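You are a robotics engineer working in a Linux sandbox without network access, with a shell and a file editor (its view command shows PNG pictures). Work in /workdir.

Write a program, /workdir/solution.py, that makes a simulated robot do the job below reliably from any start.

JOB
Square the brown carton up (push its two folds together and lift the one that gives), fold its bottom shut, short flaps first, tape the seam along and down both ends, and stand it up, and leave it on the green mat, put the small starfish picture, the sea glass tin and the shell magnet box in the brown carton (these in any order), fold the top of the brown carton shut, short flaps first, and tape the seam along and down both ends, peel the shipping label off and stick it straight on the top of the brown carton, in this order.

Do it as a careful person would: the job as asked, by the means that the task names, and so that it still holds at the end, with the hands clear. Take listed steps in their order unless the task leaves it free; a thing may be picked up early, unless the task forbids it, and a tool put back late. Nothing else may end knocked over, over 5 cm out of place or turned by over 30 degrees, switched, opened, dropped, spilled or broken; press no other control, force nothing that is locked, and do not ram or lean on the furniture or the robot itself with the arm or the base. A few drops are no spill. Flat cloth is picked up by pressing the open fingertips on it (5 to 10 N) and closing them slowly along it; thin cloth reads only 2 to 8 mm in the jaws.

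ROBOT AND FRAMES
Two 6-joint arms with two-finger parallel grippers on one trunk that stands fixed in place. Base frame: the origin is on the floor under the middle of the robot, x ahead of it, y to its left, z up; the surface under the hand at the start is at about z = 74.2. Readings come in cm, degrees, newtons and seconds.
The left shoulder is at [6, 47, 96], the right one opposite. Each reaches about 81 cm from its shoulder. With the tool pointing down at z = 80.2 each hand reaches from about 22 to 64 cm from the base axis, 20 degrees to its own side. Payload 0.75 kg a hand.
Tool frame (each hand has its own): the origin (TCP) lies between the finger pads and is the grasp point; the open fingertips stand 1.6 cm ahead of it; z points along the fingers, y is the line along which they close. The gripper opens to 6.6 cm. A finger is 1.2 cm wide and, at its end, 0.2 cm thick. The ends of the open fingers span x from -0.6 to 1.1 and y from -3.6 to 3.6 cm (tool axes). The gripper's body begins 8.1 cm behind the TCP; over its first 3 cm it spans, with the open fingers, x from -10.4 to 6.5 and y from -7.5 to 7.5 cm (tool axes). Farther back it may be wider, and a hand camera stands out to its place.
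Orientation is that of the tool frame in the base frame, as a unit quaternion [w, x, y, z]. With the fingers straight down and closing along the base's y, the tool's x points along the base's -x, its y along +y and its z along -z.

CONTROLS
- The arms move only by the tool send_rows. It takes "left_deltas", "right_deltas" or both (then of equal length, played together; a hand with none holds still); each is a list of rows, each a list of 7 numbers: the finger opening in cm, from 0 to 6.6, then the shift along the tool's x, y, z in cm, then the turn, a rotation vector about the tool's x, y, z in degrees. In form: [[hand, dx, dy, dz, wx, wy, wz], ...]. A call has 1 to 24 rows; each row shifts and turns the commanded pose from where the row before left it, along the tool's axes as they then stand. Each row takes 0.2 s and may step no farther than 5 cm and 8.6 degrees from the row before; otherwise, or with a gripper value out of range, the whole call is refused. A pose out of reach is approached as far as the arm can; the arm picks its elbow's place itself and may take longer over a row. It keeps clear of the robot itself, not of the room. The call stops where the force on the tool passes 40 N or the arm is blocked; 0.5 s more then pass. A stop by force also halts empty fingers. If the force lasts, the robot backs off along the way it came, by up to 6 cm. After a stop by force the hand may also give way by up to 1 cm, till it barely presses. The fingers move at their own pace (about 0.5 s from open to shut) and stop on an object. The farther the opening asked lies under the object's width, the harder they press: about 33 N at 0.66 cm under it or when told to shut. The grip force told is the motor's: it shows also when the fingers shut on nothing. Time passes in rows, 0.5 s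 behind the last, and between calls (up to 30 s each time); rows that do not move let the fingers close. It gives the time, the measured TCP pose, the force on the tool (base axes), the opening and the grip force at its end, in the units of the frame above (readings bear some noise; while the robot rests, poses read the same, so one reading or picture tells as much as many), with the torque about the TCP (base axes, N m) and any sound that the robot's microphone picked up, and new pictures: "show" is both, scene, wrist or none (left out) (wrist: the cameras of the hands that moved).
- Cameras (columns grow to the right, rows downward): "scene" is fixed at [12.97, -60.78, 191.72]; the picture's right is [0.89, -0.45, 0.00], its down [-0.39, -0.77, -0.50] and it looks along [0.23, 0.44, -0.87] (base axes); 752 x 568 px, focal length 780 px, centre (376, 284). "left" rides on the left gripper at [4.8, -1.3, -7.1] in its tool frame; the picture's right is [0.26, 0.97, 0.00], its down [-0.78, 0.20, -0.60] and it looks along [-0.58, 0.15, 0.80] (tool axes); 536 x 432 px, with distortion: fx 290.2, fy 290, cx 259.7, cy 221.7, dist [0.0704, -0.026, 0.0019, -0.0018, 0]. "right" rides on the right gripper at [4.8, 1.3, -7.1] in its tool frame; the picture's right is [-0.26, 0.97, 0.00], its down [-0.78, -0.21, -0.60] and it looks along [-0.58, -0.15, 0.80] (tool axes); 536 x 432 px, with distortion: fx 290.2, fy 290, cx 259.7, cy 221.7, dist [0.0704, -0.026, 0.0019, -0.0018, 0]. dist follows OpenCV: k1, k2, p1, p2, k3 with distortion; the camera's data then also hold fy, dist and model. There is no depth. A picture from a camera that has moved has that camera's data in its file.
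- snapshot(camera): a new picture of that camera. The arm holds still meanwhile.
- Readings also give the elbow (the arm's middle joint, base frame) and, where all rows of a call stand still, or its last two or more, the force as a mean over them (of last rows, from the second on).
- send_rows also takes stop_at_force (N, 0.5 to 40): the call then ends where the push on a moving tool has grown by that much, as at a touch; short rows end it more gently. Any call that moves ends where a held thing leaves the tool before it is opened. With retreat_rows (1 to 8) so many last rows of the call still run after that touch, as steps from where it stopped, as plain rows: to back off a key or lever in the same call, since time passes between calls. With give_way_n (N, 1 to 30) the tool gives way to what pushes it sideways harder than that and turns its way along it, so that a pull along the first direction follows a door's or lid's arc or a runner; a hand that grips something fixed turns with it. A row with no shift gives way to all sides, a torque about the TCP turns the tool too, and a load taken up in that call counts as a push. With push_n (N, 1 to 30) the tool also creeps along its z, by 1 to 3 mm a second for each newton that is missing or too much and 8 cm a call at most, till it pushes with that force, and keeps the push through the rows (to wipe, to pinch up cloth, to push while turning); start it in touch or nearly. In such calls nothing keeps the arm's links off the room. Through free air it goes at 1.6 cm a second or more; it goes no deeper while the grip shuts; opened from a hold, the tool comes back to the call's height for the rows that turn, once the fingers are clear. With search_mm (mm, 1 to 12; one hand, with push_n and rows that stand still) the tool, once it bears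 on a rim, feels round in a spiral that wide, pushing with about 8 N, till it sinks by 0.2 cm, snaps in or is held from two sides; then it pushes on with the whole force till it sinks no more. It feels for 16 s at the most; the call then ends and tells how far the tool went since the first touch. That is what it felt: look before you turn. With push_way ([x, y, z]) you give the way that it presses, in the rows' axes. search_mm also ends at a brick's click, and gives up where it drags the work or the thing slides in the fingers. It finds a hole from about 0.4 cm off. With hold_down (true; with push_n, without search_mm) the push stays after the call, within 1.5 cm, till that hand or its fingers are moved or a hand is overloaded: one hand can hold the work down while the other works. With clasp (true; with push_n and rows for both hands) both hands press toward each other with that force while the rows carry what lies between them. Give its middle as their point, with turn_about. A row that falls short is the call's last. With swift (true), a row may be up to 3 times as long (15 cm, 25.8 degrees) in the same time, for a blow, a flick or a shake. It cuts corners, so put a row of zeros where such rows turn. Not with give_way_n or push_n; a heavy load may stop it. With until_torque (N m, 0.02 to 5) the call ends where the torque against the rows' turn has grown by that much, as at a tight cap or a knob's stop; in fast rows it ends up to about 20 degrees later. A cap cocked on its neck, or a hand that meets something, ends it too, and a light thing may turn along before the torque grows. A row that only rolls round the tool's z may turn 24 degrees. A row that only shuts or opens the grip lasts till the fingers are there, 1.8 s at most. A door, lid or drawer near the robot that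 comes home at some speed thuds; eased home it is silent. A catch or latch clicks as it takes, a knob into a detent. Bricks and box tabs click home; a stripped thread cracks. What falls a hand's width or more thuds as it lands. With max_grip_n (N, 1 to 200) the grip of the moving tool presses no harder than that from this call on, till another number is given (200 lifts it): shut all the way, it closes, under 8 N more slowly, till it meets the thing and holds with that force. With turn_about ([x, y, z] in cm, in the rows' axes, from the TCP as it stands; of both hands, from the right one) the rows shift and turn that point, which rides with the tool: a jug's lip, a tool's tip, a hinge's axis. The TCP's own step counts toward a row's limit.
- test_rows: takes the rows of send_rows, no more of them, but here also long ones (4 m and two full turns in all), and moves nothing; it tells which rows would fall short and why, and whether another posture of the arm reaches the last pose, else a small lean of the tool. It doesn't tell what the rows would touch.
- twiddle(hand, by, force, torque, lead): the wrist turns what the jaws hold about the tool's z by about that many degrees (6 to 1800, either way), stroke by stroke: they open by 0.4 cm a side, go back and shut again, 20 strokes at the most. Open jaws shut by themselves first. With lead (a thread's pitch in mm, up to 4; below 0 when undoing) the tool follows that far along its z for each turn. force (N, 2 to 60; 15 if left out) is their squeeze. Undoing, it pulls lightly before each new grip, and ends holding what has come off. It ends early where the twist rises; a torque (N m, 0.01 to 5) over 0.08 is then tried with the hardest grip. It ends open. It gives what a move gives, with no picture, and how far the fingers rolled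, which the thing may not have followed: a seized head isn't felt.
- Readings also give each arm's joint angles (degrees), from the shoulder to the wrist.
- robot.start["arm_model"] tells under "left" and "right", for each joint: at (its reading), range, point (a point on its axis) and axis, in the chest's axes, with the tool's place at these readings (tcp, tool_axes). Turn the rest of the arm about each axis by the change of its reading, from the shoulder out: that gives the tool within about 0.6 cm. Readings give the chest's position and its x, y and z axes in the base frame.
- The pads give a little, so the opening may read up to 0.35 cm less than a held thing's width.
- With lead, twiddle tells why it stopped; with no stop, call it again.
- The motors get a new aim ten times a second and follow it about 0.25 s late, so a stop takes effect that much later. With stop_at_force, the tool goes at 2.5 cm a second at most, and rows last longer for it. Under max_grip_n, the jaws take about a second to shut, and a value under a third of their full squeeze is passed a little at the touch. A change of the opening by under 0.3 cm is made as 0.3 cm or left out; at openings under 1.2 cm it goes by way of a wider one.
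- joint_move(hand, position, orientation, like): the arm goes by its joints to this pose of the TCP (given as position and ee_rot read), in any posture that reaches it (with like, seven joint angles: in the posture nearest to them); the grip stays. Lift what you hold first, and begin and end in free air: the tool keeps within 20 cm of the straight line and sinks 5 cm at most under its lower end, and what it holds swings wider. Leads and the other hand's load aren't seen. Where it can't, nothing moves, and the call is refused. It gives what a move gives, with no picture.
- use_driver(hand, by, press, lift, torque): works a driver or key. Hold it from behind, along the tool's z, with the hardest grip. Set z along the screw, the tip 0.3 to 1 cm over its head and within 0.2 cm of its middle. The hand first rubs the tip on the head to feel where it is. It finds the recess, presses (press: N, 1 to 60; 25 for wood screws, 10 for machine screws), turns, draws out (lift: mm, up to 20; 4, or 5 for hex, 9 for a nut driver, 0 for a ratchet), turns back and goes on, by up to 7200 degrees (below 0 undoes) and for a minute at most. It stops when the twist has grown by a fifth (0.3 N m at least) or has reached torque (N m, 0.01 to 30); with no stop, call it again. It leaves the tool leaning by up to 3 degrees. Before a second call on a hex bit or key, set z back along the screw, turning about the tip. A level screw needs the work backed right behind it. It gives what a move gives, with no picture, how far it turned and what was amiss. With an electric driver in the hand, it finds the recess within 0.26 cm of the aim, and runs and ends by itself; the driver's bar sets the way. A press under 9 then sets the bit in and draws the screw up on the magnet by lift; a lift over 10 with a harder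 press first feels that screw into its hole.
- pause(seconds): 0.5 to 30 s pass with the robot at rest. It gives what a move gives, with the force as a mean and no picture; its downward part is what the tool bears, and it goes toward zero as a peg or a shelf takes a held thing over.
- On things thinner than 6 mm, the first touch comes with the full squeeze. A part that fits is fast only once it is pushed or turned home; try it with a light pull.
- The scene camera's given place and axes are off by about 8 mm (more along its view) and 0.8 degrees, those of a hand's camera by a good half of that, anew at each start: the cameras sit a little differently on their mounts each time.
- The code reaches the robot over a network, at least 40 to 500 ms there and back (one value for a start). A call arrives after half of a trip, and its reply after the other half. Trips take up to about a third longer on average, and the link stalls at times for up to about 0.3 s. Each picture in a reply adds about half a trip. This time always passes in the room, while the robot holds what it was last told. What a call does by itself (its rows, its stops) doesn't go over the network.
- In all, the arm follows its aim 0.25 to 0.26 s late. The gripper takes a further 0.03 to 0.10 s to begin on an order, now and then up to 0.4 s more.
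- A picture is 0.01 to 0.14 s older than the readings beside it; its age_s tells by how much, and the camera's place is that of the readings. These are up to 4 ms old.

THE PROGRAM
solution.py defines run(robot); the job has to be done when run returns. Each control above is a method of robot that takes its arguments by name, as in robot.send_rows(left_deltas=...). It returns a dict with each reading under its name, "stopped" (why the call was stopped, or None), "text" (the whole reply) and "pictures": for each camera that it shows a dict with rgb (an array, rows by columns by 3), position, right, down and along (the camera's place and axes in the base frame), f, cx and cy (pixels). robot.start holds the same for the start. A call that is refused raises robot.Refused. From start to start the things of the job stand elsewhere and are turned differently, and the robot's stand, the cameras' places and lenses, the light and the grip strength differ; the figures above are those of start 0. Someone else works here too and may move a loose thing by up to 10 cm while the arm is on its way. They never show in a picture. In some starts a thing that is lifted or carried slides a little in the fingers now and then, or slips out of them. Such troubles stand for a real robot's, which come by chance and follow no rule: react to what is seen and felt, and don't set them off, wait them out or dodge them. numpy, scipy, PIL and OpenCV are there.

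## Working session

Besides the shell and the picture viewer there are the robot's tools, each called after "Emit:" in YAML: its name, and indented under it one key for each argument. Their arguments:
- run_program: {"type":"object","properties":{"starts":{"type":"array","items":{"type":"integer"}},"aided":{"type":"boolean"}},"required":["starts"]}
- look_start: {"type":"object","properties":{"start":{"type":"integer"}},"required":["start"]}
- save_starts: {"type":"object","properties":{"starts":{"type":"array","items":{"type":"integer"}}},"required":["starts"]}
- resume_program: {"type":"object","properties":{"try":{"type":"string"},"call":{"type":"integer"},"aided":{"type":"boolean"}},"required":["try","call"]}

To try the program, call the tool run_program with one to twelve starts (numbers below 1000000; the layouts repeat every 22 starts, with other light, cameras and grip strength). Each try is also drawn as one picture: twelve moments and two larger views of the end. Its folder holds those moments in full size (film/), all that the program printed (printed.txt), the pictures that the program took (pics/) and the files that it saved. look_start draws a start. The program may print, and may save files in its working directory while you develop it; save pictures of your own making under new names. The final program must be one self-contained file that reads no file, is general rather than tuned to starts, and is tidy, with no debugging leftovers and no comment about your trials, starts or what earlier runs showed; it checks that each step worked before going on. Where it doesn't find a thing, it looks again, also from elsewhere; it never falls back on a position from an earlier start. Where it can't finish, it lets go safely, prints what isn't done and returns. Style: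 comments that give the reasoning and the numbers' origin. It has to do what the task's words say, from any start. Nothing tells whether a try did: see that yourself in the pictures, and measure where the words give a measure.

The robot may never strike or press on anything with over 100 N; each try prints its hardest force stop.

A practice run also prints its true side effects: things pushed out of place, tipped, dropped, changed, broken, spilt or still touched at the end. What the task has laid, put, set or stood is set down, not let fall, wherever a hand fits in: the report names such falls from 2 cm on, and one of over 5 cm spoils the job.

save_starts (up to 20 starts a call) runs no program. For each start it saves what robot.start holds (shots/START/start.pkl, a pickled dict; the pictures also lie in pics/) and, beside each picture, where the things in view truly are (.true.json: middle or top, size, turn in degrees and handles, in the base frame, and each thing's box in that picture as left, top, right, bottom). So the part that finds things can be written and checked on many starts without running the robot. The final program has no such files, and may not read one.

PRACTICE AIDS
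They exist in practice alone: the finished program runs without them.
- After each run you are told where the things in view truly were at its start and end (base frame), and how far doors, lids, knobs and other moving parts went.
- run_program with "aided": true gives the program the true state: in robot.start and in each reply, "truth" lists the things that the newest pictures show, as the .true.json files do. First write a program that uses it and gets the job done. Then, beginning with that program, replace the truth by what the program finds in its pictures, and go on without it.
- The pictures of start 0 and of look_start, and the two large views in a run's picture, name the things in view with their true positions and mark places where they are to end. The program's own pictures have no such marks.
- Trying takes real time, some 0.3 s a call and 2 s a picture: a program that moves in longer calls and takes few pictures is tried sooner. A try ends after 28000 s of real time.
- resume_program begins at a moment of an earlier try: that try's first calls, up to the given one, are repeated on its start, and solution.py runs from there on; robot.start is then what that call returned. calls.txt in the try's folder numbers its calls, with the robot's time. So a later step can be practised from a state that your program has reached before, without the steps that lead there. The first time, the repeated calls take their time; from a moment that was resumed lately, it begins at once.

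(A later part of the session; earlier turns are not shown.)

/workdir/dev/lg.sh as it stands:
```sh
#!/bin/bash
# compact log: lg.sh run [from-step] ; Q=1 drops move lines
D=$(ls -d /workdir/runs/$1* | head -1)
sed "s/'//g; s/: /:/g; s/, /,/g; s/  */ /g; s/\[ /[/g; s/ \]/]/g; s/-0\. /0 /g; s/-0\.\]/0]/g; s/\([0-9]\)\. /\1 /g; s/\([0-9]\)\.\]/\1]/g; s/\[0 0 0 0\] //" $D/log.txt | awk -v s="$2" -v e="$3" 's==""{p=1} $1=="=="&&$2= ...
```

```bash
cd /workdir; cat src/h_close.py src/i_turn.py src/j_load.py
```

```text
# ----------------------------------------------------------------------------
# Folding an end of the carton shut and taping it.  Poses are in the frame of the
# rim: x along the seam, toward the right arm's end, and z up.
# ----------------------------------------------------------------------------
ROLLER = vec(14.15, -5.1, 76.9)  # in the gun's frame; its radius is 1.2
# Gripped at the root of the handle, by its centre of weight, the gun does not swivel in the fingers.
GUN_GRIP = pose((-3.5, -1.7, 76.6), pointing(X, 10, X))
GUN_BALLS = np.array([(3.9, 0.8, 76.9, 6.3), (*ROLLER, 2.8), (10, -3, 76.9, 3.5)] + [(x, -1.7, 76.9, 2) for x in (-8, -11, -14)])


class Closing(Squaring):
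    def bending_pose(self, carton, hinge, along, way, angle, gap, lean):
        """One fingertip on a flap that is bent this way by this angle, with the other so far before it."""
        radius, tilt = np.interp(angle, (40, 90), (6.1, 4.5)), np.interp(angle, (0, 40, 70, 110), (3, 8, 20, 12))
        tip = hinge - 0.4 * Z + radius * (Z * cos(angle) + way * sin(angle)) + 0.3 * (Z * sin(angle) - way * cos(angle))
        # Leaning along the crease, the hand's body stays clear of the other flaps.
        R = axes(pointing(way, tilt, along)[:, 2] - along * np.tan(np.radians(lean)), x=along)
        return carton.rim @ tip_at(tip + gap / 2 * (way * cos(tilt) + Z * sin(tilt)), R)

    def short_flap_pose(self, carton, arm, angle, gap=0.0):
        along = vec(cos(carton.skew), sin(carton.skew), 0) * arm.side
        return self.bending_pose(carton, -arm.side * HALF_LONG * X - 2.3 * along, along, np.cross(along, Z), angle, gap, 21)

    def from_both_sides(self, force):
        """A force of the left hand, in the carton's axes, and its mirror image for the right hand."""
        return {arm: self.carton.frame[:3, :3] @ (vec(arm.side, arm.side, 1) * force) for arm in self.arms}

    def pinch_and_bend(self, pose_for, way, goal):
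        """Pinch two opposite flaps, pull the carton square and to the goal by them, and bend them to 75 degrees."""
        def paths_for(carton):
            states = [(0, CARD), (11, 0.7), (22, 1), (32, 1.4), (42, 1.7), (46, 3.2), (60, 3.2), (75, 3.2)]
            pinch = {arm: pose_for(carton, arm, 0, CARD) for arm in self.arms}
            return {arm: [shifted(pinch[arm], 4.5 * Z), pinch[arm]] + [pose_for(goal, arm, *state) for state in states]
                    for arm in self.arms}

        paths = self.reach_for_carton(paths_for, 4.5)
        self.go({arm: path[1] for arm, path in paths.items()}, 1)
        self.settle(*self.arms)
        self.set_grip(0, *self.arms, max_grip_n=8)
        self.go({arm: path[2] for arm, path in paths.items()}, 1, 2)
        self.carton = goal
        # The hands stay upright, so the fingers have to part as the flaps lean over between them.
        for grip, part, ahead, down in ((0, np.s_[3:5], 3, 1), (1.4, np.s_[5:7], 4, 2), (3.2, np.s_[7:], 1, 5)):
            self.left.grip = self.right.grip = grip
            self.go({arm: path[part] for arm, path in paths.items()}, 0.6, push=self.from_both_sides(way * ahead - Z * down))

    def crease(self, pose_for, way, most):
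        """Bend two flaps on from about 75 degrees and let them go: they spring back by about 55 degrees."""
        def bend(angles, step, force):
            self.go({arm: [pose_for(self.carton, arm, angle) for angle in angles] for arm in self.arms}, step,
                    push=self.from_both_sides(force))

        self.left.grip = self.right.grip = 0
        bend((85, 95), 0.6, -5 * Z)
        bend(np.linspace(95, most, 4)[1:], 0.5, 6.5 * (way * cos(most) - Z * sin(most)))
        self.settle(*self.arms, within=0.3)
        self.take(self.robot.pause(seconds=15))  # a crease gives way slowly
        bend(np.linspace(most, most - 100, 6)[1:], 1, 0 * Z)
        self.go({arm: shifted(arm.aim, 6 * Z) for arm in self.arms})

    def fold_short_flaps(self):
        """The long flaps would jam on short ones that do not rest near 90.  Folded in, these also keep the carton square."""
        def paths_for(carton):
            angles = np.linspace(min(*carton.flaps[:2], 60) - 20, 80, 8)
            paths = {arm: [self.short_flap_pose(carton, arm, angle) for angle in angles] for arm in self.arms}
            return {arm: [shifted(path[0], 4.5 * Z)] + path for arm, path in paths.items()}

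        if max(self.carton.flaps[:2]) < 30:
            self.pinch_and_bend(self.short_flap_pose, X, self.taping_place(self.carton.stance).but(flaps=self.carton.flaps))
        else:
            self.go({arm: path[1:] for arm, path in self.reach_for_carton(paths_for, 0).items()}, 0.7)
        self.crease(self.short_flap_pose, X, 140)
        self.carton = self.carton.but(flaps=(85, 85, *self.carton.flaps[2:]))

    def long_flap_pose(self, carton, arm, angle):
        inward = -arm.side * Y
        back = np.interp(angle, (-75, -15), (2.5, 0.5))  # the edge of a spread flap rides on the finger's shank
        tip = -inward * HALF_SHORT + 5.5 * (Z * cos(angle) + inward * sin(angle)) + back * (Z * sin(angle) - inward * cos(angle))
        toward = rot(Z, 60) @ inward if arm is self.left else inward  # the left arm comes from the carton's end
        return carton.rim @ tip_at(tip, pointing(toward, np.interp(angle, (0, 90), (45, 40)), -arm.side * Z))

    def fold_long_flaps(self):
        """Both at once, so that the pushes cancel.  False if they jam on a short flap."""
        def paths_for(carton):
            first = min(carton.flaps[2:])
            angles = (first, first * 0.67 + 7, first * 0.33 + 14, 22, 35, 50, 65, 78, 90)
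            paths = {arm: [self.long_flap_pose(carton, arm, angle) for angle in angles] for arm in self.arms}
            return {arm: [shifted(path[0], 3.5 * arm.side * carton.frame[:3, 1])] + path for arm, path in paths.items()}

        paths = self.reach_for_carton(paths_for, 0)
        self.go({arm: path[1:6] for arm, path in paths.items()}, 0.5, push=self.from_both_sides((0, -4, -1)))
        if (self.right.lag() - self.left.lag()) @ self.carton.frame[:3, 1] > 2.2:
            self.go({arm: path[4::-1] for arm, path in paths.items()}, 1, push=self.from_both_sides((0, 0, 0)))
            return False
        self.go({arm: path[6:] for arm, path in paths.items()}, 0.5, push=self.from_both_sides((0, 0, -5)))
        self.carton = self.carton.but(flaps=(90,) * 4)
        return True

    def fold_shut(self):
        """Ends with the left hand holding both long flaps down, one fingertip on each."""
        left, right = self.arms
        for _ in range(3):
            self.fold_short_flaps()
            if self.fold_long_flaps():
                break
        else:
            raise Trouble("the flaps jam")
        self.press({right: -7 * Z})
        self.find_carton()
        rim = self.carton.rim
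        self.go({left: shifted(left.aim, rim[:3, :3] @ vec(0, 3, 9))}, 1.5, push={left: 0 * Z})
        # Its flap has sprung up to 40 degrees; the outer fingertip takes it down again.
        path = [rim @ tip_at(vec(-7.5, y, z), pointing(X, 45, -Z)) for y, z in ((1.2, 8), (1.2, 3), (0.3, 1.5), (0, 0.4))]
        left.grip = 6.6
        self.go({left: path[0]})
        self.settle(left)
        self.go({left: path[1]}, 0.7)
        # 20 N, at a friction of 0.3, keep the carton from sliding under the roller and the tape's pull.
        self.go({left: path[2:]}, 0.4, push={left: -20 * Z})
        self.go({right: shifted(right.aim, rim[:3, :3] @ vec(0, -4, 5))}, 1.5, push={right: 0 * Z})

    def hold_gun(self, grip):
        """Tell the right arm what it holds: grip is the tool's pose in the gun's frame, or None."""
        right, self.gun_grip = self.right, grip
        if grip is None:
            right.load, right.point, right.weight = np.zeros((0, 4)), TIP, 0.0
        else:
            right.load = np.column_stack([place(inv(grip), GUN_BALLS[:, :3]), GUN_BALLS[:, 3]])
            right.point, right.weight, right.balance = place(inv(grip), ROLLER), 4.0, place(inv(grip), (2, -0.5, 76.9))

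    def take_gun(self):
        right = self.right

        def choose(M):
            # The camera sees nothing beyond its own side of the hand, so the hand looks from a tipped pose.
            path = [pose((-2, -1.7, 91), pointing(X, 32, X)), shifted(GUN_GRIP, 7 * Z), shifted(GUN_GRIP, 3 * Z), GUN_GRIP]
            # The wrist may be at the end of its turn here; a gun gripped a little askew lines itself up.
            pivot = pose(GUN_GRIP[:3, 3])
            options = [[M @ pivot @ level_pose(0, 0, turn) @ inv(pivot) @ P for P in path] for turn in (0, 4, -4, 8, -8, 12, -12)]
            return max(options, key=lambda path: min(right.posture(path)[1], 4))

        for _ in range(3):
            poses = self.reach_for(right, GUN, choose, 5)
            self.go({right: poses[1:3]}, 1.5)
            self.settle(right)
            self.go({right: poses[3]}, 0.7)
            self.settle(right)
            self.set_grip(0, right, max_grip_n=200)
            if 1.6 < right.width < 2.7:
                del self.places[GUN]
                self.gun_home = poses[3] @ inv(GUN_GRIP)
                self.hold_gun(inv(self.gun_home) @ shifted(right.aim, -Z * right.lag()[2]))
                self.nudge(right, 14 * Z, 1.5)
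                return
            self.set_grip(5, right)
            self.go({right: poses[1]})
        raise Trouble("the tape gun could not be gripped")

    def put_gun_back(self):
        right = self.right
        down = self.gun_home @ self.gun_grip
        self.approach({right: [shifted(down, 10 * Z), down]}, 0)
        self.go({right: shifted(down, 1.5 * Z)}, 1)
        self.settle(right)
        self.go({right: down}, 0.4)
        self.hold_gun(None)
        self.set_grip(5, right)
        self.nudge(right, 9 * Z, 1.5)
        self.places[GUN] = self.gun_home

    def gun_pose(self, x, z, lean):
        """The tool's pose for the roller at x, z over the seam, and the gun leaning toward +x by so much."""
        R = rot(Y, lean) @ np.column_stack([-Z, X, -Y])
        return self.carton.rim @ pose(vec(x, 0, z) - R @ ROLLER, R) @ self.gun_grip

    def tape_seam(self):
        """Tape sticks only where the roller bears on it: up one end, along the top and down the other end.

        About 1 N m twists the gun in the fingers, so it leans the way that the roller is pushed.
        """
        left, right = self.arms
        end, top = HALF_LONG + CARD + 1.2, CARD / 2 + 1.2  # of the roller's axis
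        way = ((17, 4, 45), (end, -6, 48), (end, 0, 60), (0, top, 15), (-end, top, -30), (-end, -6, -65), (-24, -4, -25))
        self.approach({right: [self.gun_pose(*p) for p in way]}, 0)
        self.find_carton()

        def roll(points, push, step=0.45):
            push = self.carton.rim[:3, :3] @ vec(push[0], 0, push[1])
            self.go({right: [self.gun_pose(*p) for p in points]}, step, 4, push={right: push})

        def find_wall(way):
            if not self.feel(right, way * self.carton.rim[:3, 0], 4):
                raise Trouble("the roller did not meet the carton")
            return place(inv(self.carton.rim) @ right.aim, right.point)[0]

        def height():
            return place(inv(self.carton.rim) @ right.read, right.point)[2]

        roll([(end + 2.3, -5, 45)], (0, 0), 1)
        self.settle(right)
        x, self.heard = find_wall(-1), ""
        for force in (6.5, 8.5, 10):
            roll([(x, -5, 45)], (-force, 0))
            roll([(x, -4, 47)], (-force, 2))  # the tape pulls back with about 3 N as it comes off the roll
            roll([(x, -0.3, 55)], (-force, 3))
            if "rip" in self.heard:
                break
            roll([(x + 1, -1, 55), (x + 1, -5, 45)], (0, 0))
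        else:
            raise Trouble("the tape does not stick")
        roll([(x, 0.5, 55)], (-5, 3))
        for _ in range(3):
            roll([(x - 0.2, top + 0.2 + max(0, right.lag()[2]), 50)], (-3, 3))
            if height() > top - 0.2:
                break
        roll([(x - 1.4, top + 0.3, 35)], (-3, -1))
        roll([(x - 2.5, top, 20)], (-3, -7))
        roll([(0, top, 15)], (-3, -7))
        self.press({right: -6 * Z})
        top = height()

        # Half the seam is enough to keep the flaps shut.  The left hand makes way, and holds beside the tape.
        rim = self.carton.rim
        side = [rim @ tip_at(vec(x, y, z), pointing(unit((1, -1, 0)), 45, -Z)) for x, y, z in ((-6, 9, 7), (0, 5.5, 4), (0, 5.5, 0.4))]
        self.let_up(left)
        self.go({left: [shifted(left.aim, 2 * Z), shifted(left.aim, rim[:3, :3] @ vec(-4, 0, 6))]}, 1)
        left.grip = 0
        self.go({left: side[:2]})
        self.settle(left)
        self.go({left: side[2]}, 0.7)
        self.press({left: -16 * Z})
        self.find_carton()

        roll([(-5, top, 10), (1.7 - end, top, -15)], (-3, -7))
        for beyond in (0, 0.5, 1, 1.5):
            if height() > top - 0.6:
                roll([(0.3 - end - beyond, top - 0.5, -40)], (-1, -4))
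        roll([(-end - 1.2, -0.6, -65)], (0, 0))
        x = find_wall(1)
        roll([(x, -0.8, -65)], (6, -1))
        roll([(x, -5.8, -65)], (6, -3))
        # Tipped toward the blade and drawn away, the gun cuts the tape.
        roll([(x - 1, -6, -30)], (0, 0))
        for away in (4, 7, 10, 13):
            if "snap" not in self.heard:
                roll([(x - away, -6 + away / 5, -25)], (0, 0))
        if "snap" not in self.heard:
            raise Trouble("the tape was not cut")
        self.let_up(left)
        self.go({right: [self.gun_pose(x - 10, z, -25) for z in (0, 7)], left: side[1::-1]}, 1.5)
        self.go({right: self.gun_pose(17, 7, 20)})


# ----------------------------------------------------------------------------
# Turning the carton over and opening it wide.
# ----------------------------------------------------------------------------
class Turning(Closing):
    def loading_place(self):
        """Between the arms, wholly on the mat, and within the left hand's reach from end to end."""
        return self.carton.but(x=max(38, self.mat[0, 3] - 6), y=2, turn=-85)

    def clasp_pose(self, carton, arm, roll, lift, out=0.0, pitch=10):
        """Both open fingertips on an end wall, in line with the centre of weight, with the carton rolled so far.

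        Tipped by more than 12 degrees they would skid on the card.  The hands are set off sideways against
        each other: whichever tips touch first, three of them will.
        """
        weight = 1.6  # from the walls' middle toward the top flaps
        height = carton.frame[2, 3] + (weight if carton.stance == "on bottom" else -weight)
        frame = level_pose(carton.x, carton.y, carton.turn, height + lift) @ pose(R=rot(X, roll))
        spot = arm.side * vec(-HALF_LONG - CARD - out, 1.65, 0)
        return frame @ tip_at(spot, pointing(arm.side * X, 90 - pitch * cos(roll), Z))

    def clasp_way(self, carton, arm, roll):
        """Down beside an end wall and on to it."""
        return [self.clasp_pose(carton, arm, roll, *at) for at in ((12, 2.5, 30), (1, 2), (0, 0))]

    def clasp_place(self, wanted, roll):
        """A place on the mat, near the one wanted, where the hands can come down so low."""
        def room(carton):
            return min(arm.room(self.clasp_way(carton, arm, roll), self.things()) for arm in self.arms)

        places = [wanted.changed((x, y, turn, 0)) for x in (0, -2, 2) for y in (0, -2, -4, -6) for turn in (0, 10, -10)]
        places.sort(key=lambda c: 2 * abs(c.x - wanted.x) + abs(c.y - wanted.y) + abs(c.turn - wanted.turn) / 4)
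        return max(places, key=lambda carton: min(room(carton), 0.5))

    def turning_paths(self, carton, goal):
        def path(arm, sense):
            # 7 cm up, the flaps swing clear of the mat and the hands of what lies beside it.
            way = vec(goal.x - carton.x, goal.y - carton.y, goal.turn - carton.turn, 0)
            rolling = [self.clasp_pose(carton.changed(way * roll / 180), arm, sense * roll, 7) for roll in range(0, 181, 15)]
            return self.clasp_way(carton, arm, 0) + rolling + [self.clasp_pose(goal, arm, 180, 1.5)] + self.clasp_way(goal, arm, 180)[::-1]

        options = [{arm: path(arm, sense) for arm in self.arms} for sense in (1, -1)]
        return max(options, key=lambda paths: min(arm.posture(path)[1] for arm, path in paths.items()))

    def turn_over(self):
        def run(part, step, turn=5, **options):
            self.go({arm: path[part] for arm, path in paths.items()}, step, turn, **options)

        self.slide_carton(self.clasp_place(self.loading_place().but(y=-2), 0))
        goal = self.clasp_place(self.loading_place().but(stance="on bottom", flaps=(0, 0, 0, 0)), 180)
        paths = self.reach_for_carton(lambda carton: self.turning_paths(carton, goal), 6.6)
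        run(1, 1.5)
        self.settle(*self.arms)
        run(2, 0.5)
        self.press(self.from_both_sides((14, 0, 0)))
        run(np.s_[3:-3], 1.2)
        run(-3, 0.4)
        run(-2, 0.5, push=self.from_both_sides((0, 0, 0)))
        run(-1, 2)
        self.carton = goal
        self.park(*self.arms)
        self.find_carton(flaps=5)

    def spread_long_flaps(self):
        """The hand's cameras need the room.  Both at once and by their middles, or the carton would slide or spin."""
        def pose_for(carton, arm, angle, gap=0.0):
            return self.bending_pose(carton, arm.side * vec(-1, HALF_SHORT, 0), -arm.side * X, arm.side * Y, angle, gap, 36)

        self.pinch_and_bend(pose_for, Y, self.loading_place())
        self.crease(pose_for, Y, 96)
        self.carton = self.carton.but(flaps=(0, 0, -52, -52))
        self.park(*self.arms)
        self.find_carton(flaps=15)


# ----------------------------------------------------------------------------
# Putting the three things in: side by side, across the carton.
# ----------------------------------------------------------------------------
# Place along the carton, and the hand's lean toward the middle that keeps its body off the short flap.
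SLOTS = {PICTURE: (6.6, 20), MAGNETS: (-6.6, -20), TIN: (0, 0)}
PITCH = 6  # toward the camera's side, which leaves both cameras the same room over the long flaps


class Loading(Turning):
    def pick_up(self, kind):
        """Take a thing by its long sides.  Returns its corners in the tool frame, or None if it is not held."""
        left, (body, half) = self.left, kind.boxes[0]

        def choose(M):
            def path(turn, pitch, lean):
                R = rot(X, lean) @ pointing(-X, PITCH + pitch, X)
                grip = M @ level_pose(0, 0, turn) @ tip_at(Z * (TABLE + 2 * half[2] - 2.1), R)
                return [grip @ pose((3, 0, -11)), grip @ pose(-4 * Z), grip]

            slants = sorted(((pitch, lean) for pitch in range(-20, 21, 10) for lean in (0, 10, -10)), key=norm)
            paths = [path(turn, *slant) for slant in slants for turn in range(0, 360, 30 if kind is TIN else 180)]
            return max(paths, key=lambda path: min(left.room(path, self.things(but=kind)), 1.5))

        path = self.reach_for(left, kind, choose, 6.6)
        self.go({left: path[1]}, 1.5)
        self.settle(left, within=0.15)
        self.go({left: path[2]}, 0.7)
        self.settle(left, within=0.15)
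        self.set_grip(0, left, max_grip_n=18)
        corners = block(inv(left.read) @ self.places[kind] @ body, half)
        if self.holds(kind):
            self.nudge(left, 2 * Z, 0.7)
        if not self.holds(kind):
            self.set_grip(6.6, left)
            self.nudge(left, 8 * Z, 1.5)
            return None
        return corners

    def holds(self, kind):
        return abs(self.left.width - 2 * kind.boxes[0][1][1]) < 0.7

    def slot_path(self, kind, corners):
        """From above the flaps down to where the thing's lowest corner is just over the floor."""
        along, lean = SLOTS[kind]
        floor = MAT + CARD * (2 if along else 1) + 0.25  # the short flaps do not reach to the middle

        def path(side):
            R = rot(Z, self.carton.turn) @ rot(Y, -lean) @ pointing(-side * Y, PITCH, side * Y)
            spots = corners @ R.T
            at = place(self.carton.frame, (along, 0, 0)) - spots.mean(0)
            down = pose((at[0], at[1], floor - spots[:, 2].min()), R)
            above = tip_at(place(self.carton.rim, (0, 0, FLAP + 4.5)), rot(self.carton.frame[:3, 1], -10 + lean) @ R)
            return [above] + [down @ pose(-back * Z) for back in (7, 2.5, 0)]

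        return max((path(side) for side in (1, -1)), key=lambda path: min(self.left.posture(path)[1], 15))

    def put_in(self, kind):
        left = self.left
        corners = self.pick_up(kind)
        if corners is None:
            return False
        home = self.places.pop(kind)
        left.load = np.column_stack([corners, np.full(len(corners), 1.0)])
        self.nudge(left, 6 * Z, 1.5)
        path = self.slot_path(kind, corners)
        self.approach({left: path}, 0)
        if self.holds(kind):
            self.find_carton()
            path = self.slot_path(kind, corners)
            self.go({left: path[:3]}, 1.2)
            self.settle(left)
            self.go({left: path[3]}, 0.5)
            self.settle(left, within=0.3)
        held = self.holds(kind)
        self.set_grip(min(left.width + 1, 6.6), left)
        left.load = np.zeros((0, 4))
        self.go({left: path[2::-1] if held else path[0]}, 1.2)
        if not held:
            self.places[kind] = home
        return held

    def load(self):
        for kind in ITEMS:
            if not any(self.put_in(kind) for _ in range(4)):
                raise Trouble("the %s could not be put in" % kind.name)
        self.park(self.left)
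```

```bash
cd /workdir; cat dev/harness.py dev/y1.py dev/mk.sh dev/set.sh dev/dr.sh dev/dry.py dev/lg2.sh dev/ck.py dev/v.py dev/z1.py; cat tmp/t6.py
```

```text
# ======================= DEV HARNESS =======================
import pickle, time, traceback, glob
np.set_printoptions(precision=1, suppress=True, linewidth=200)
def log(*a):
    with open('log.txt','a') as f: print(*a,file=f)
class Spy:
    def __init__(s,robot,n=0):
        s._r=robot; s.start=robot.start; s.Refused=robot.Refused; s.n=n; s.tr={}; s.job=None; s.rd=np.eye(4); s.quiet=False; s.last=None; s.seen(robot.start)
    def seen(s,o):
        s.fresh={t['name'].replace('brown carton ',''):t for t in o.get('truth',[])}; s.tr.update(s.fresh)
    def line(s):
        m='    T '+' '.join(''.join(w[0] for w in n.split()[:2])+':%.0f'%t['now'] for n,t in sorted(s.fresh.items()) if 'now' in t and abs(t['now'])>1.5 and n not in('right wall','back wall'))
        c=s.fresh.get('brown carton')
        if c: m+=' C%s y%.0f t%.0f'%(c['centre'],c['yaw'],c['tilt'])
        g=s.fresh.get('blue tape gun'); j=s.job
        if g and j and j.right.weight and g.get('handles'):
            G=inv(j.gun_grip@inv(s.rd)); h=g['handles'][0]; h=h['at'] if isinstance(h,dict) else h
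            a,b=place(inv(G),vec(*g['centre']))-(0,0,76.9),place(inv(G),vec(*h))-(0,0,76.9); d=a-b
            m+=' G[%.1f %.1f %.1f] tw%.0f,%.0f'%(*a,heading(d)-heading((9.38,1.66)),heading((d[0],d[2])))
        if m!=s.last: log(m)
        s.last=m
    def __getattr__(s,name):
        def call(**kw):
            if name=='send_rows' and SHOW and not s.quiet and 'show' not in kw: kw['show']=SHOW
            o=getattr(s._r,name)(**kw); s.n+=1; s.seen(o)
            for l in o['text'].split('\n'):
                if l and not l.startswith(('left_','right_','chest','time','left joints','right joints','taken','stopped','stops so far')): log(s.n,'!!',l[:200])
            if o.get('stopped'): log(s.n,'STOP',o['stopped'][:130])
            if name=='send_rows' and not s.quiet:
                out=''
                for a in s.job.arms:
                    if a.name+'_deltas' in kw:
                        r=a.fk(np.delete(o[a.name+'_joint angles'],2)+a.zero); p=place(r,a.point); s.rd=r if a.name=='right' else s.rd
                        out+=' %s%s e%s F%s g%.2g'%(a.name[0],np.round(p,1),np.round(p-place(a.aim,a.point),1),np.round(o[a.name+'_wrist_force']).astype(int),o[a.name+'_gripper_width'])
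                log(s.n,out)
                if s.fresh: s.line()
            return o
        return call
SHOW=None
KINDS={k.name:k for k in list(globals().values()) if isinstance(k,Kind)}
def flat(v):
    if isinstance(v,Kind): return '__kind:'+v.name
    if isinstance(v,dict): return {flat(k):flat(x) for k,x in v.items()}
    if isinstance(v,(list,tuple,set)): return type(v)(flat(x) for x in v)
    if hasattr(v,'__dict__') and type(v).__name__ in globals(): return {'__cls':type(v).__name__,'__id':id(v),**flat(v.__dict__)}
    return v
def unflat(v,seen):
    if isinstance(v,str) and v.startswith('__kind:'): return KINDS[v[7:]]
    if isinstance(v,dict) and '__cls' in v:
        if v['__id'] not in seen:
            o=seen[v['__id']]=object.__new__(globals()[v['__cls']]); o.__dict__.update({k:unflat(x,seen) for k,x in v.items() if not k.startswith('__')})
        return seen[v['__id']]
    if isinstance(v,dict): return {unflat(k,seen):unflat(x,seen) for k,x in v.items()}
    if isinstance(v,(list,tuple,set)): return type(v)(unflat(x,seen) for x in v)
    return v
def key(o): return 'ck_%s.pkl'%'_'.join('%.1f'%x for x in (*o['left_position'],*o['right_position']))
def state(j): return flat({k:v for k,v in j.__dict__.items() if k not in('robot','reply')})
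def ckpt(j,name):
    pickle.dump((j.robot.n,j.reply['time_s'],name,j.robot.tr,state(j)),open('ck_%d.pkl'%j.robot.n,'wb')); log('==',name,'call',j.robot.n,'t %.0f'%j.reply['time_s'])
def begin(robot,cls,ck=None):
    spy=Spy(robot)
    if 'scene' not in spy.start.get('pictures',{}): spy.start={**spy.start,'pictures':pickle.load(open('/workdir/shots/0/start.pkl','rb'))['pictures']}
    j=cls(spy); spy.job=j; j.at=None
    if ck:
        best=None
        for f in glob.glob('/workdir/runs/%s/ck_%d.pkl'%ck if isinstance(ck,tuple) else '/workdir/runs/%s_*/ck_*.pkl'%ck):
            c=pickle.load(open(f,'rb')); d=c[4]; e=np.abs(d['left']['motors']-j.left.motors).sum()+np.abs(d['right']['motors']-j.right.motors).sum()+abs(c[1]-robot.start['time_s'])
            if best is None or e<best[0]: best=e,f,c
        spy.n,_,name,t,d=best[2]; spy.tr={**t,**spy.tr}; j.__dict__.update(unflat(d,{})); j.at=name; j.scene_as_told=d.get('scene_as_told',j.scene); log('resumed',best[1],name,'%.1f'%best[0])
        for a in j.arms: a.__dict__.update({**Arm(a.name).__dict__,**a.__dict__})
    return j
def snap(j,c='scene'): j.robot.snapshot(camera=c); j.robot.line()
def hush(f):
    def g(s,*a,**k):
        q=s.robot.quiet; s.robot.quiet=True
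        try: return f(s,*a,**k)
        finally: s.robot.quiet=q
    return g
for _n in ('travel','settle'): setattr(Mover,_n,hush(getattr(Mover,_n)))
def after(cls,name,g):
    f=getattr(cls,name)
    def h(s,*a,**k):
        t=time.process_time()
        try: r=f(s,*a,**k)
        except Trouble as e: log('  ',name,'raised',e); raise
        g(s,r,time.process_time()-t,*a,**k); return r
    setattr(cls,name,h)
def true_carton(j):
    t=j.robot.tr; c=t.get('brown carton'); i=t.get('inside')
    if not i: return ''
    s=t['left wall']['now'] if 'left wall' in t else 0
    if j.carton.stance=='lying':
        p=vec(*c['centre'])+rot(Z,c['yaw'])@X*7.5*cos(s) if 'brown carton' in j.robot.fresh else vec(*i['top'])+rot(Z,i['yaw'])@vec(7.5*cos(s),4.24,0)
    else: p=vec(*c['centre'])+rot(Z,c['yaw']+(s if j.carton.stance=='on flaps' else -s))@X*7.6
    k=j.carton; return 'err [%.1f %.1f] turn %.1f skew %.0f'%(k.x-p[0],k.y-p[1],wrap(k.turn-(c or i)['yaw'],180),k.skew-s)+('' if 'brown carton' in j.robot.fresh else ' (stale)')
def show_carton(j,*a,**k):
    c=j.carton; log('   carton [%.1f %.1f] turn %.1f skew %.0f'%(c.x,c.y,c.turn,c.skew),np.round(c.flaps),true_carton(j),'agree %.2f'%MATCH[-1][0],'misfit %.0f'%MATCH[-1][1],'cpu %.1f'%a[1]); j.robot.line()
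MATCH=[]
after(View,'match',lambda s,r,t,*a,**k: MATCH.append((r[1],s.misfit)))
after(Sight,'find_carton',show_carton); after(Sight,'find_mat',show_carton)
def _cal(j,r,t,*a):
    m=j.robot.tr.get('green mat'); log('   calib',[sum(s[0] is a for s in j.sightings) for a in j.arms],'mat',j.mat[:2,3]-(m['top'][:2] if m else 0),'%.1f'%heading(j.mat[:,0]),j.left.zero,j.right.zero); show_carton(j,r,t)
after(Sight,'calibrate',_cal)
TRUE={'starfish picture':'small starfish picture','tape gun':'blue tape gun'}
def _spot(j,M,t,view,kind,*a):
    T=j.robot.tr.get(TRUE.get(kind.name,kind.name))
    if M is None: log('   spot',kind.name,'none %.2f'%view.score)
    else: log('   spot',kind.name,'%.2f'%view.score,M[:2,3],'%.0f'%heading(M[:,0]),*(['err',M[:2,3]-T['centre'][:2],'%.0f'%wrap(heading(M[:,0])-T['yaw']-90*(kind is LABEL))] if T else []))
after(Sight,'spot',_spot)
def _look(j,v,t,arm=None):
    with open('looks.pkl','ab') as f: pickle.dump((j.robot.n,arm.name if arm else 'scene',v.pose,np.packbits(v.clear>0),flat({k:x for k,x in j.__dict__.items() if k in('mat','carton','places','held')}),[(a.read,a.width,a.q_read) for a in j.arms],j.robot.fresh),f)
after(Sight,'look',_look)
def steps(j,todo,until=None):
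    names=[n for n,_ in todo]
    try:
        for n,f in todo[names.index(j.at) if j.at else 0:]:
            ckpt(j,n)
            if n==until: break
            f()
        else: ckpt(j,'end')
    except Exception: log(''.join(traceback.format_exc().splitlines(True)[-7:]))
def inspect(j,z=-3):
    for arm in j.arms:
        c=j.carton; eye=place(c.rim,vec(-arm.side*28,4*arm.side,9)); t=place(c.rim,vec(-arm.side*11,0,z)); best=[]
        for r in range(0,360,30):
            M=pose(eye,axes(t-eye,y=-Z)@rot(Z,r)@rot(X,-12))@inv(arm.mount); Q,m=arm.posture([M]); best.append((min(m,8)+min(3,arm.clearance(Q[:1],j.obstacles(),j.other(arm))[0])-abs(wrap(r))/100,Q[0]))
        j.travel(arm,max(best,key=lambda b:b[0])[1],grip=6.6); j.look(arm); j.park(arm)
def run(robot):
    j=begin(robot,Loading,CK)
    L,R=j.arms
    def start():
        for a in j.arms: j.anchor(a)
        j.find_mat(); j.calibrate(5)
    def survey(): j.survey(L,ITEMS+(LABEL,)); j.park(L); j.survey(R,(GUN,)); j.park(R)
    def back(): j.put_gun_back(); j.park(R,L); j.find_carton()
    def turn():
        if INSPECT: inspect(j)
        j.turn_over()
    steps(j,[('start',start),('survey',survey),('square',j.square_up),('stand',j.stand_on_top_flaps),('calib',lambda:j.calibrate(4)),
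      ('fold',j.fold_shut),('gun',j.take_gun),('tape',j.tape_seam),('back',back),('turn',turn),('spread',j.spread_long_flaps),
      ('load',j.load),('fold2',j.fold_shut),('gun2',j.take_gun),('tape2',j.tape_seam),('back2',back)],UNTIL)
CK='060'; UNTIL=None; INSPECT=False
#!/bin/bash
cd /workdir; cat src/[a-y]_*.py dev/harness.py "$@" > solution.py; python3 -m py_compile solution.py
#!/bin/bash
# set.sh CK UNTIL INSPECT
cd /workdir; sed -i "s/^CK=.*/CK=$1; UNTIL=${2:-None}; INSPECT=${3:-False}/" dev/y1.py; dev/mk.sh dev/y1.py
#!/bin/bash
# dry run from the very start, leaving solution.py as it was
cd /workdir; cp solution.py /tmp/keep.py; sed "s/^CK=.*/CK=None; UNTIL=${U:-None}; INSPECT=False/" dev/y1.py > /tmp/y.py; dev/mk.sh /tmp/y.py; M=${M:-8} C=${C:-1} timeout 560 python3 dev/dry.py "$@"; cp /tmp/keep.py solution.py
# dry run of solution.py: perception replaced by expectations. usage: dry.py start [start...]
import runpy,pickle,sys,os,json,glob,time,numpy as np
os.chdir('/workdir/tmp')
S=runpy.run_path('/workdir/solution.py'); g=S['run'].__globals__; globals().update({k:v for k,v in g.items() if not k.startswith('__')})
def go(n):
    open('log.txt','w'); T={}
    for f in glob.glob(f'/workdir/shots/{n}/pics/*.true.json'): T.update({t['name']:t for t in json.load(open(f))['things']})
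    class Fake:
        Refused=KeyError
        def __init__(s): s.start=pickle.load(open(f'/workdir/shots/{n}/start.pkl','rb')); s.start['truth']=[]; s.rows=0
        def __getattr__(s,name):
            def f(**k):
                o=dict(s.start); o['text']=''; o['truth']=[]; o['stopped']=None; j=J[0]
                s.rows+=len(k.get('left_deltas',k.get('right_deltas',[]))); o['time_s']=s.rows*0.2+j.robot.n*0.8
                for a in j.arms:
                    M=a.aim; x,y,z,w=Rotation.from_matrix(M[:3,:3]).as_quat()
                    o[a.name+'_position']=M[:3,3]; o[a.name+'_ee_rot']=[w,x,y,z]; o[a.name+'_joint angles']=np.insert(a.q-a.zero,2,0); o[a.name+'_gripper_width']=max(a.grip,W.get(a.name,0.3))
                return o
            return f
    J=[]; W={}
    def begin_(*a,**k): J.append(begin(*a,**k)); return J[0]
    g['begin']=begin_
    def find_mat(s):
        t=T['brown carton inside']; c=vec(*t['top'])+rot(Z,t['yaw'])@vec(7.5,4.24,0); s.carton=Carton('lying',c[0],c[1],t['yaw'],2); s.mat=level_pose(*T['green mat']['top'][:2],0); s.park(*s.arms)
    def calib(s,w):
        for a in s.arms:
            s.park(s.other(a))
            if 'v' in os.environ.get('DRY',''):
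                for q,_ in zip(s.grid_views(a),range(3)): s.travel(a,q)
        s.park(*s.arms)
    def find_carton(s,guess=None,**k): s.carton=guess or s.carton; return 0
    def spot(s,view,kind,*a):
        t=T.get(TRUE.get(kind.name,kind.name)) or ((lambda p:{'centre':p[:2],'yaw':p[2]})(json.load(open('/workdir/dev/guns.json'))[str(n)]) if kind is GUN else {'centre':[30,45],'yaw':0})
        view.score=1; W['left']={TIN:5.3,MAGNETS:4.9,PICTURE:5.1}.get(kind,0.3) if s.carton.stance=='on bottom' else 0.3; W['right']=2.1 if kind is GUN else 0.3
        return level_pose(*t['centre'][:2],t['yaw']+90*(kind is LABEL))
    class V: score=1
    Sight.find_mat=find_mat; Sight.calibrate=calib; Sight.find_carton=find_carton; Sight.spot=spot; Sight.look=lambda s,a=None:V()
    for f in glob.glob('/workdir/dev/dry_*.py'): exec(open(f).read(),{**globals(),**locals()})
    least={}
    def play(s,tracks,*a,**k):
        import traceback
        st=[f.name for f in traceback.extract_stack() if f.filename.endswith('solution.py') and f.name not in('g','h','run','steps','<lambda>')]
        if 'travel' not in st:
            for arm,Q in tracks.items():
                Q=np.array(Q); m=min((Q-LOW).min(),(HIGH-Q).min(),min(5*arm.ik(arm.fk(q))[1] for q in Q)); c=arm.clearance(Q,s.things(),fingers=False).min(); kk=(st[0][:14],arm.name[0]); least[kk]=np.minimum(least.get(kk,(99,99)),(m,c))
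        return PLAY(s,tracks,*a,**k)
    Mover.play=play; t0=time.time()
    S['run'](Fake()); L=open('log.txt').read()
    print(n,'%.0fs cpu'%(time.time()-t0),[l for l in L.split('\n') if l.startswith('==')][-1],' '.join('%s.%s:%.0f/%.1f'%(*k,*v) for k,v in least.items() if v[0]<float(os.environ.get('M',6)) or v[1]<float(os.environ.get('C',1))))
    if 'File "' in L: print(L[L.index('  File "'):][-700:])
PLAY=Mover.play
for n in sys.argv[1:]: go(int(n))
#!/bin/bash
# like lg.sh with truth joined to the move line; no e[] for idle
W=${W:-200} /workdir/dev/lg.sh "$@" | awk '/^ T/{ $1=""; printf " |%s",$0; next}{printf "\n%s",$0} END{print ""}' | sed 's/ t90//; s/ \[[0-9 -]*\] err/ err/; s/ cpu.*[0-9] |/ |/; s/ cpu [0-9.]*$//' | sed "s, bb:90,,; s, fb:90,,; s, lb:90,,; s, rb:90,,; s, lw:89,,; s, lw:90,," | grep -v '^ *~\|^ *\^'
exec(open('/workdir/dev/v.py').read())
exec(open('/workdir/dev/harness.py').read())
def load(run,call=None):
    f=sorted(glob.glob(f'/workdir/runs/{run}*/ck_{call or "*"}.pkl'),key=lambda s:int(s.split('_')[-1][:-4]))[-1]
    c=pickle.load(open(f,'rb')); cls=[v for v in globals().values() if isinstance(v,type) and issubclass(v,Mover)]; j=object.__new__(max(cls,key=lambda c:len(c.__mro__))); j.__dict__.update(unflat(c[4],{})); j.tr=c[3]; return j
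def layout(n):
    j=load('053',321); j.robot=None; T={}
    for f in glob.glob(f'/workdir/shots/{n}/pics/*.true.json'): T.update({t['name']:t for t in json.load(open(f))['things']})
    for a in j.arms: a.adjust(np.zeros(16))
    j.mat=level_pose(*T['green mat']['top'][:2],0); j.places={GUN:level_pose(*json.load(open('/workdir/dev/guns.json'))[str(n)])}
    for k in ITEMS+(LABEL,):
        t=T.get(TRUE.get(k.name,k.name))
        if t: j.places[k]=level_pose(*t['centre'][:2],t['yaw']+90*(k is LABEL))
    return j
import sys,json,pickle,glob,time,os
os.chdir('/workdir')
for f in sorted(glob.glob('src/[a-y]_*.py')): exec(compile(open(f).read(),f,'exec'))
np.set_printoptions(precision=2, suppress=True, linewidth=200)
def pic(f):
    f=f.replace('.png',''); d=json.load(open(f+'.json')); d['rgb']=cv2.imread(f+'.png')[:,:,::-1].copy(); return d
def things(s): return {t['name']:t for t in json.load(open(f'shots/{s}/pics/000_scene.true.json'))['things']}
def overlay(v,parts,col=(255,0,255)):
    im=v.rgb.copy(); p=v.paint(parts); e=cv2.morphologyEx(p,cv2.MORPH_GRADIENT,np.ones((2,2)))>0; im[e]=col; return im
def mont(ims,cols,sc=1,out='tmp/m.png'):
    ims=[cv2.resize(i,None,fx=sc,fy=sc,interpolation=cv2.INTER_AREA if sc<1 else cv2.INTER_CUBIC) for i in ims]; h=max(i.shape[0] for i in ims); w=max(i.shape[1] for i in ims)
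    M=np.zeros((h*((len(ims)+cols-1)//cols),w*cols,3),'u1')
    for k,i in enumerate(ims): M[k//cols*h:k//cols*h+i.shape[0],k%cols*w:k%cols*w+i.shape[1]]=i
    cv2.imwrite(out,M[:,:,::-1])
def flat_truth(T):
    t=T['brown carton inside']; R=rot(Z,t['yaw']); c=vec(*t['top'])+R@vec(7.5,4.24,0); return Carton('lying',c[0],c[1],t['yaw'],2)
def true_gun(j):
    j.look(); g=j.robot.tr['blue tape gun']; h=g['handles'][0]; h=h['at'] if isinstance(h,dict) else h
    G=inv(j.gun_grip@inv(j.right.read)); a,b=place(inv(G),vec(*g['centre'])),place(inv(G),vec(*h)); d=a-b
    T=pose(a,rot(Y,-heading((d[0],d[2]))))@pose((0,0,-76.9)); log('true gun',a,heading((d[0],d[2])),g); return inv(T)@j.gun_grip
def run(robot):
    j=begin(robot,Loading,'063'); L,R=j.arms
    def gun():
        f=j.hold_gun
        def h(g): j.look(R); f(g)
        j.hold_gun=h; j.take_gun(); del j.hold_gun; j.look(R); true_gun(j)
    def show():
        for lean in (75,45):
            j.approach({R:[j.gun_pose(12,8,lean)]},0); j.look(R); g=true_gun(j)
        j.hold_gun(g)
    def back(): j.put_gun_back(); j.park(R,L); j.find_carton()
    steps(j,[('gun2',gun),('show',show),('tape2',j.tape_seam),('back2',back)])
exec(open('/workdir/dev/ck.py').read())
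def looks(run):
    d=glob.glob(f'runs/{run}*')[0]; f=open(d+'/looks.pkl','rb'); out=[]; pics=sorted(glob.glob(d+'/pics/*.png'))
    while True:
        try: out.append(pickle.load(f))
        except EOFError: break
    return out,pics
ims=[]
for run,ck,names in (('064',532,('597','606','612','616','646')),('063',526,('591',))):
    j=load(run,ck); L,P=looks(run); P=[p for p in P if 'scene' in p or 'right' in p or 'left' in p][-len(L):]
    for l,p in zip(L,P):
        if p.split('/')[-1][:3] not in names: continue
        v=View(pic(p)); v.pose=l[2]; v.clear=np.float32(np.unpackbits(l[3])[:v.clear.size].reshape(v.clear.shape)); G=l[5][1][0]@inv(j.gun_grip)
        g=l[6].get('blue tape gun'); a,b=place(inv(G),vec(*g['centre'])),place(inv(G),vec(*g['handles'][0])); d=a-b
        pv=pose((-3.7,-1.7,76.7))
        def T(p): return pv@pose((p[0],0,p[1]),rot_exp((0,p[2],p[3])))@inv(pv)
        STRIP=[(np.vstack([drum(14.15,-5.1,1.3,(74.6,79.4)),slab([8],[2.5,4],(74.6,79.4))]),2)]
        o=''
        for maps,parts in (([v.blue],lambda M:GUN.at(M)[:1]),([v.blue,v.orange],GUN.at),([v.blue,v.orange],lambda M:[(place(M,c),n) for c,n in STRIP]+GUN.at(M))):
            fit,ag=v.match(maps,lambda p:parts(G@T(p)),np.zeros(4),(0.8,0.8,12,2),(8,4,2,1)); o+=' | %s %.2f c%s'%(fit.round(1),ag,(place(T(fit),(0,0,76.9))-a).round(1))
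        print(p[-13:],'true sw %.1f'%-heading((d[0],d[2])),o)
        c=v.pixels(place(G,(0,0,77))).astype(int); s=np.s_[max(c[1]-110,0):c[1]+110,c[0]-110:c[0]+110]
        ims+=[overlay(v,parts(G@T(fit)))[s],np.uint8(255*np.dstack([v.orange,v.clear*0.3,v.blue]))[s]]
mont(ims,6,1.2)
```

```bash
cd /workdir; ls runs | tail -8; ls runs/064*/ | head -30; dev/lg2.sh 063 485 513; cat tmp/t5.py
```

```text
057_start15
058_start15
059_start15
060_start15
061_start15
062_start15
063_start15
064_start15
calls.txt
ck_513.pkl
ck_532.pkl
ck_547.pkl
film
film.png
log.txt
looks.pkl
pics
printed.txt
solution.py

exec(open('/workdir/dev/ck.py').read())
j=layout(15); R=j.right; R.grip=2
def tq(M):
    Q,m=R.posture([M]); f=R.frames(Q[0]); u=f[0][1][0,:,0]
    return vec(0.091,0.1,0.042)@[(f[k][0][0]-R.shoulder)@u for k in (2,4,6)]+(place(M,R.balance)-R.shoulder)@u*0.04
way=((17,4,45),(12.5,-5,45),(12.5,0,55),(0,1.4,15),(-11,1.4,-15),(-13.7,-0.6,-62),(-12.5,-5.8,-62),(-13.5,-6,-30),(-24,-4,5),(-24,5,5))
for pitch in ():
  for x,y,t in ((44,-4,-52),(40,-4,-52),(42,-8,-50),(40,-8,-50),(40,-8,-44),(40,-10,-48),(38,-8,-50),(42,-10,-46),(44,-10,-46),(42,-12,-44)):
    o=''
    for st in ('on flaps','on bottom'):
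      for sw in (0,8):
        j.carton=Carton(st,x,y,t); j.hold_gun(pose((-3.9,-1.7,76.6),pointing(X,pitch+sw,X))); P=[j.gun_pose(*p) for p in way]
        T=[tq(M) for M in P]; Q,m=R.posture(P)
        o+=' | %.1f %.1f m%.0f q5 %.0f lf%.1f pl%.1f'%(max(T[:3]),max(T[3:]),m,np.abs(Q[:,4]).min(),R.clearance(Q,[LEAFLET],fingers=False).min(),R.clearance(Q,[],fingers=False).min())
    print(pitch,x,y,t,o)
j.carton=Carton('on bottom',40,-10,-48); j.hold_gun(pose((-3.9,-1.7,76.6),pointing(X,0,X)))
for p in way:
    Q,m=R.posture([j.gun_pose(*p)]); P,r=R.balls(Q); h=P[0,:,2]-TABLE-r; e=np.abs(P[0]-PLINTH[0][:3,3])-PLINTH[1]; g=norm(np.maximum(e,0),axis=1)-r
    print(p,h.argmin(),h.min().round(1),g.argmin(),g.min().round(1),P[0,g.argmin()])
```

```bash
cd /workdir; dev/lg2.sh 064 545 650 | cut -c1-190
```

```text
(no output)
```

```bash
cd /workdir; cat dev/lg.sh; head -c 600 runs/064_start15/log.txt; echo; dev/lg2.sh 063 | grep -n "" | sed -n '95,135p' | cut -c1-200
```

```text
#!/bin/bash
# compact log: lg.sh run [from-step] ; Q=1 drops move lines
D=$(ls -d /workdir/runs/$1* | head -1)
sed "s/'//g; s/: /:/g; s/, /,/g; s/  */ /g; s/\[ /[/g; s/ \]/]/g; s/-0\. /0 /g; s/-0\.\]/0]/g; s/\([0-9]\)\. /\1 /g; s/\([0-9]\)\.\]/\1]/g; s/\[0 0 0 0\] //" $D/log.txt | awk -v s="$2" -v e="$3" 's==""{p=1} $1=="=="&&$2==s{p=1} p; e!=""&&$1=="=="&&$2==e{exit}' | { if [ -n "$Q" ]; then grep -v '^[0-9]* [lr]\['; else cat; fi; } | cut -c1-${W:-170}
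resumed /workdir/runs/063_start15/ck_513.pkl gun2 12.2
== gun2 call 513 t 1166
   spot tape gun 0.88 [ 45.6 -45.7] 5 err [-0.3 -0.1] 2
   spot tape gun 0.92 [ 45.7 -45.7] 4 err [-0.2 -0.1] 1
523  r[ 42.7 -47.7  78.1] e[-0.1 -0.1  0. ] F[ 1 -1  2] g5
    T bb:90 bt:90 fb:90 ft:90 lb:90 lt:90 lw:90 C[49.9, 1.0, 79.2] y-52 t90
524  r[ 42.8 -47.6  75.1] e[0. 0. 0.] F[ 1 -1  1] g5
525  r[ 42.8 -47.7  75. ] e[ 0.  -0.1 -0.1] F[ 2 -1  8] g2.3
528  r[ 60.1 -48.5  90.2] e[-0.1 -0.  -0.8] F[ 0  0 -7] g2.2
    T bb:90 bt:90 fb:90 ft:90 lb:90 lt:90 lw:90 C[49.9, 1.0, 79.2] y-52 t90 G[0.3 0.2 -0.2] tw-0,-4
95:546 r[53.2 -14.8 79.7] e[0.4 0 0.8] F[0 0 -3] g2.2 | bt:90 ft:90 lt:90 rt:90 C[49.8,1.1,79.2] y-51 G[0.7 -0.0 -0.5] tw3,-6
96:547 r[52 -13.6 79.3] e[-0.1 0.5 0.4] F[5 -3 -5] g2.2 | bt:90 ft:90 lt:90 rt:90 C[49.8,1.1,79.2] y-51 G[0.6 -0.1 -0.6] tw3,-6
97:548 r[51.8 -13.5 79.8] e[-0.3 0.6 -0.1] F[3 -3 -7] g2.2 | bt:90 ft:90 lt:90 rt:90 C[49.8,1.1,79.2] y-51 G[0.7 0.0 -0.6] tw4,-6
98:549 r[51.8 -13.5 83.6] e[-0.3 0.6 -0.1] F[3 -4 -8] g2.3 | bt:90 ft:90 lt:90 rt:90 C[49.8,1.1,79.2] y-51 G[0.6 0.2 -0.5] tw5,-6
99:550 r[53 -14.8 79.7] e[0.3 0.1 0.7] F[1 0 -4] g2.3 | bt:90 ft:90 lt:90 rt:90 C[49.8,1.1,79.2] y-51 G[0.5 0.1 -0.5] tw5,-6
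100:551 r[51.5 -13.3 79] e[-0.6 0.7 0.1] F[7 -5 -6] g2.3 | bt:90 ft:90 lt:90 rt:90 C[49.8,1.1,79.2] y-51 G[0.5 0.1 -0.6] tw5,-6
101:552 r[51.4 -13.3 79.7] e[-0.7 0.8 -0.3] F[4 -4 -7] g2.3 | bt:90 ft:90 lt:90 rt:90 C[49.8,1.1,79.2] y-51 G[0.5 0.2 -0.5] tw6,-6
102:553 r[51.7 -13.4 83.8] e[-0.4 0.7 0.1] F[4 -5 -7] g2.3 | bt:90 ft:90 lt:90 rt:90 C[49.8,1.1,79.2] y-51 G[0.6 0.2 -0.5] tw6,-6
103:554 r[53 -14.8 79.7] e[0.3 0.1 0.7] F[1 0 -4] g2.3 | bt:90 ft:90 lt:90 rt:90 C[49.8,1.1,79.2] y-51 G[0.5 0.1 -0.5] tw6,-6
104:Traceback (most recent call last):
105: File "solution.py",line 1734,in steps
106: f()
107: File "solution.py",line 1410,in tape_seam
108: raise Trouble("the tape does not stick")
109:<run_path>.Trouble:the tape does not stick
110:
```

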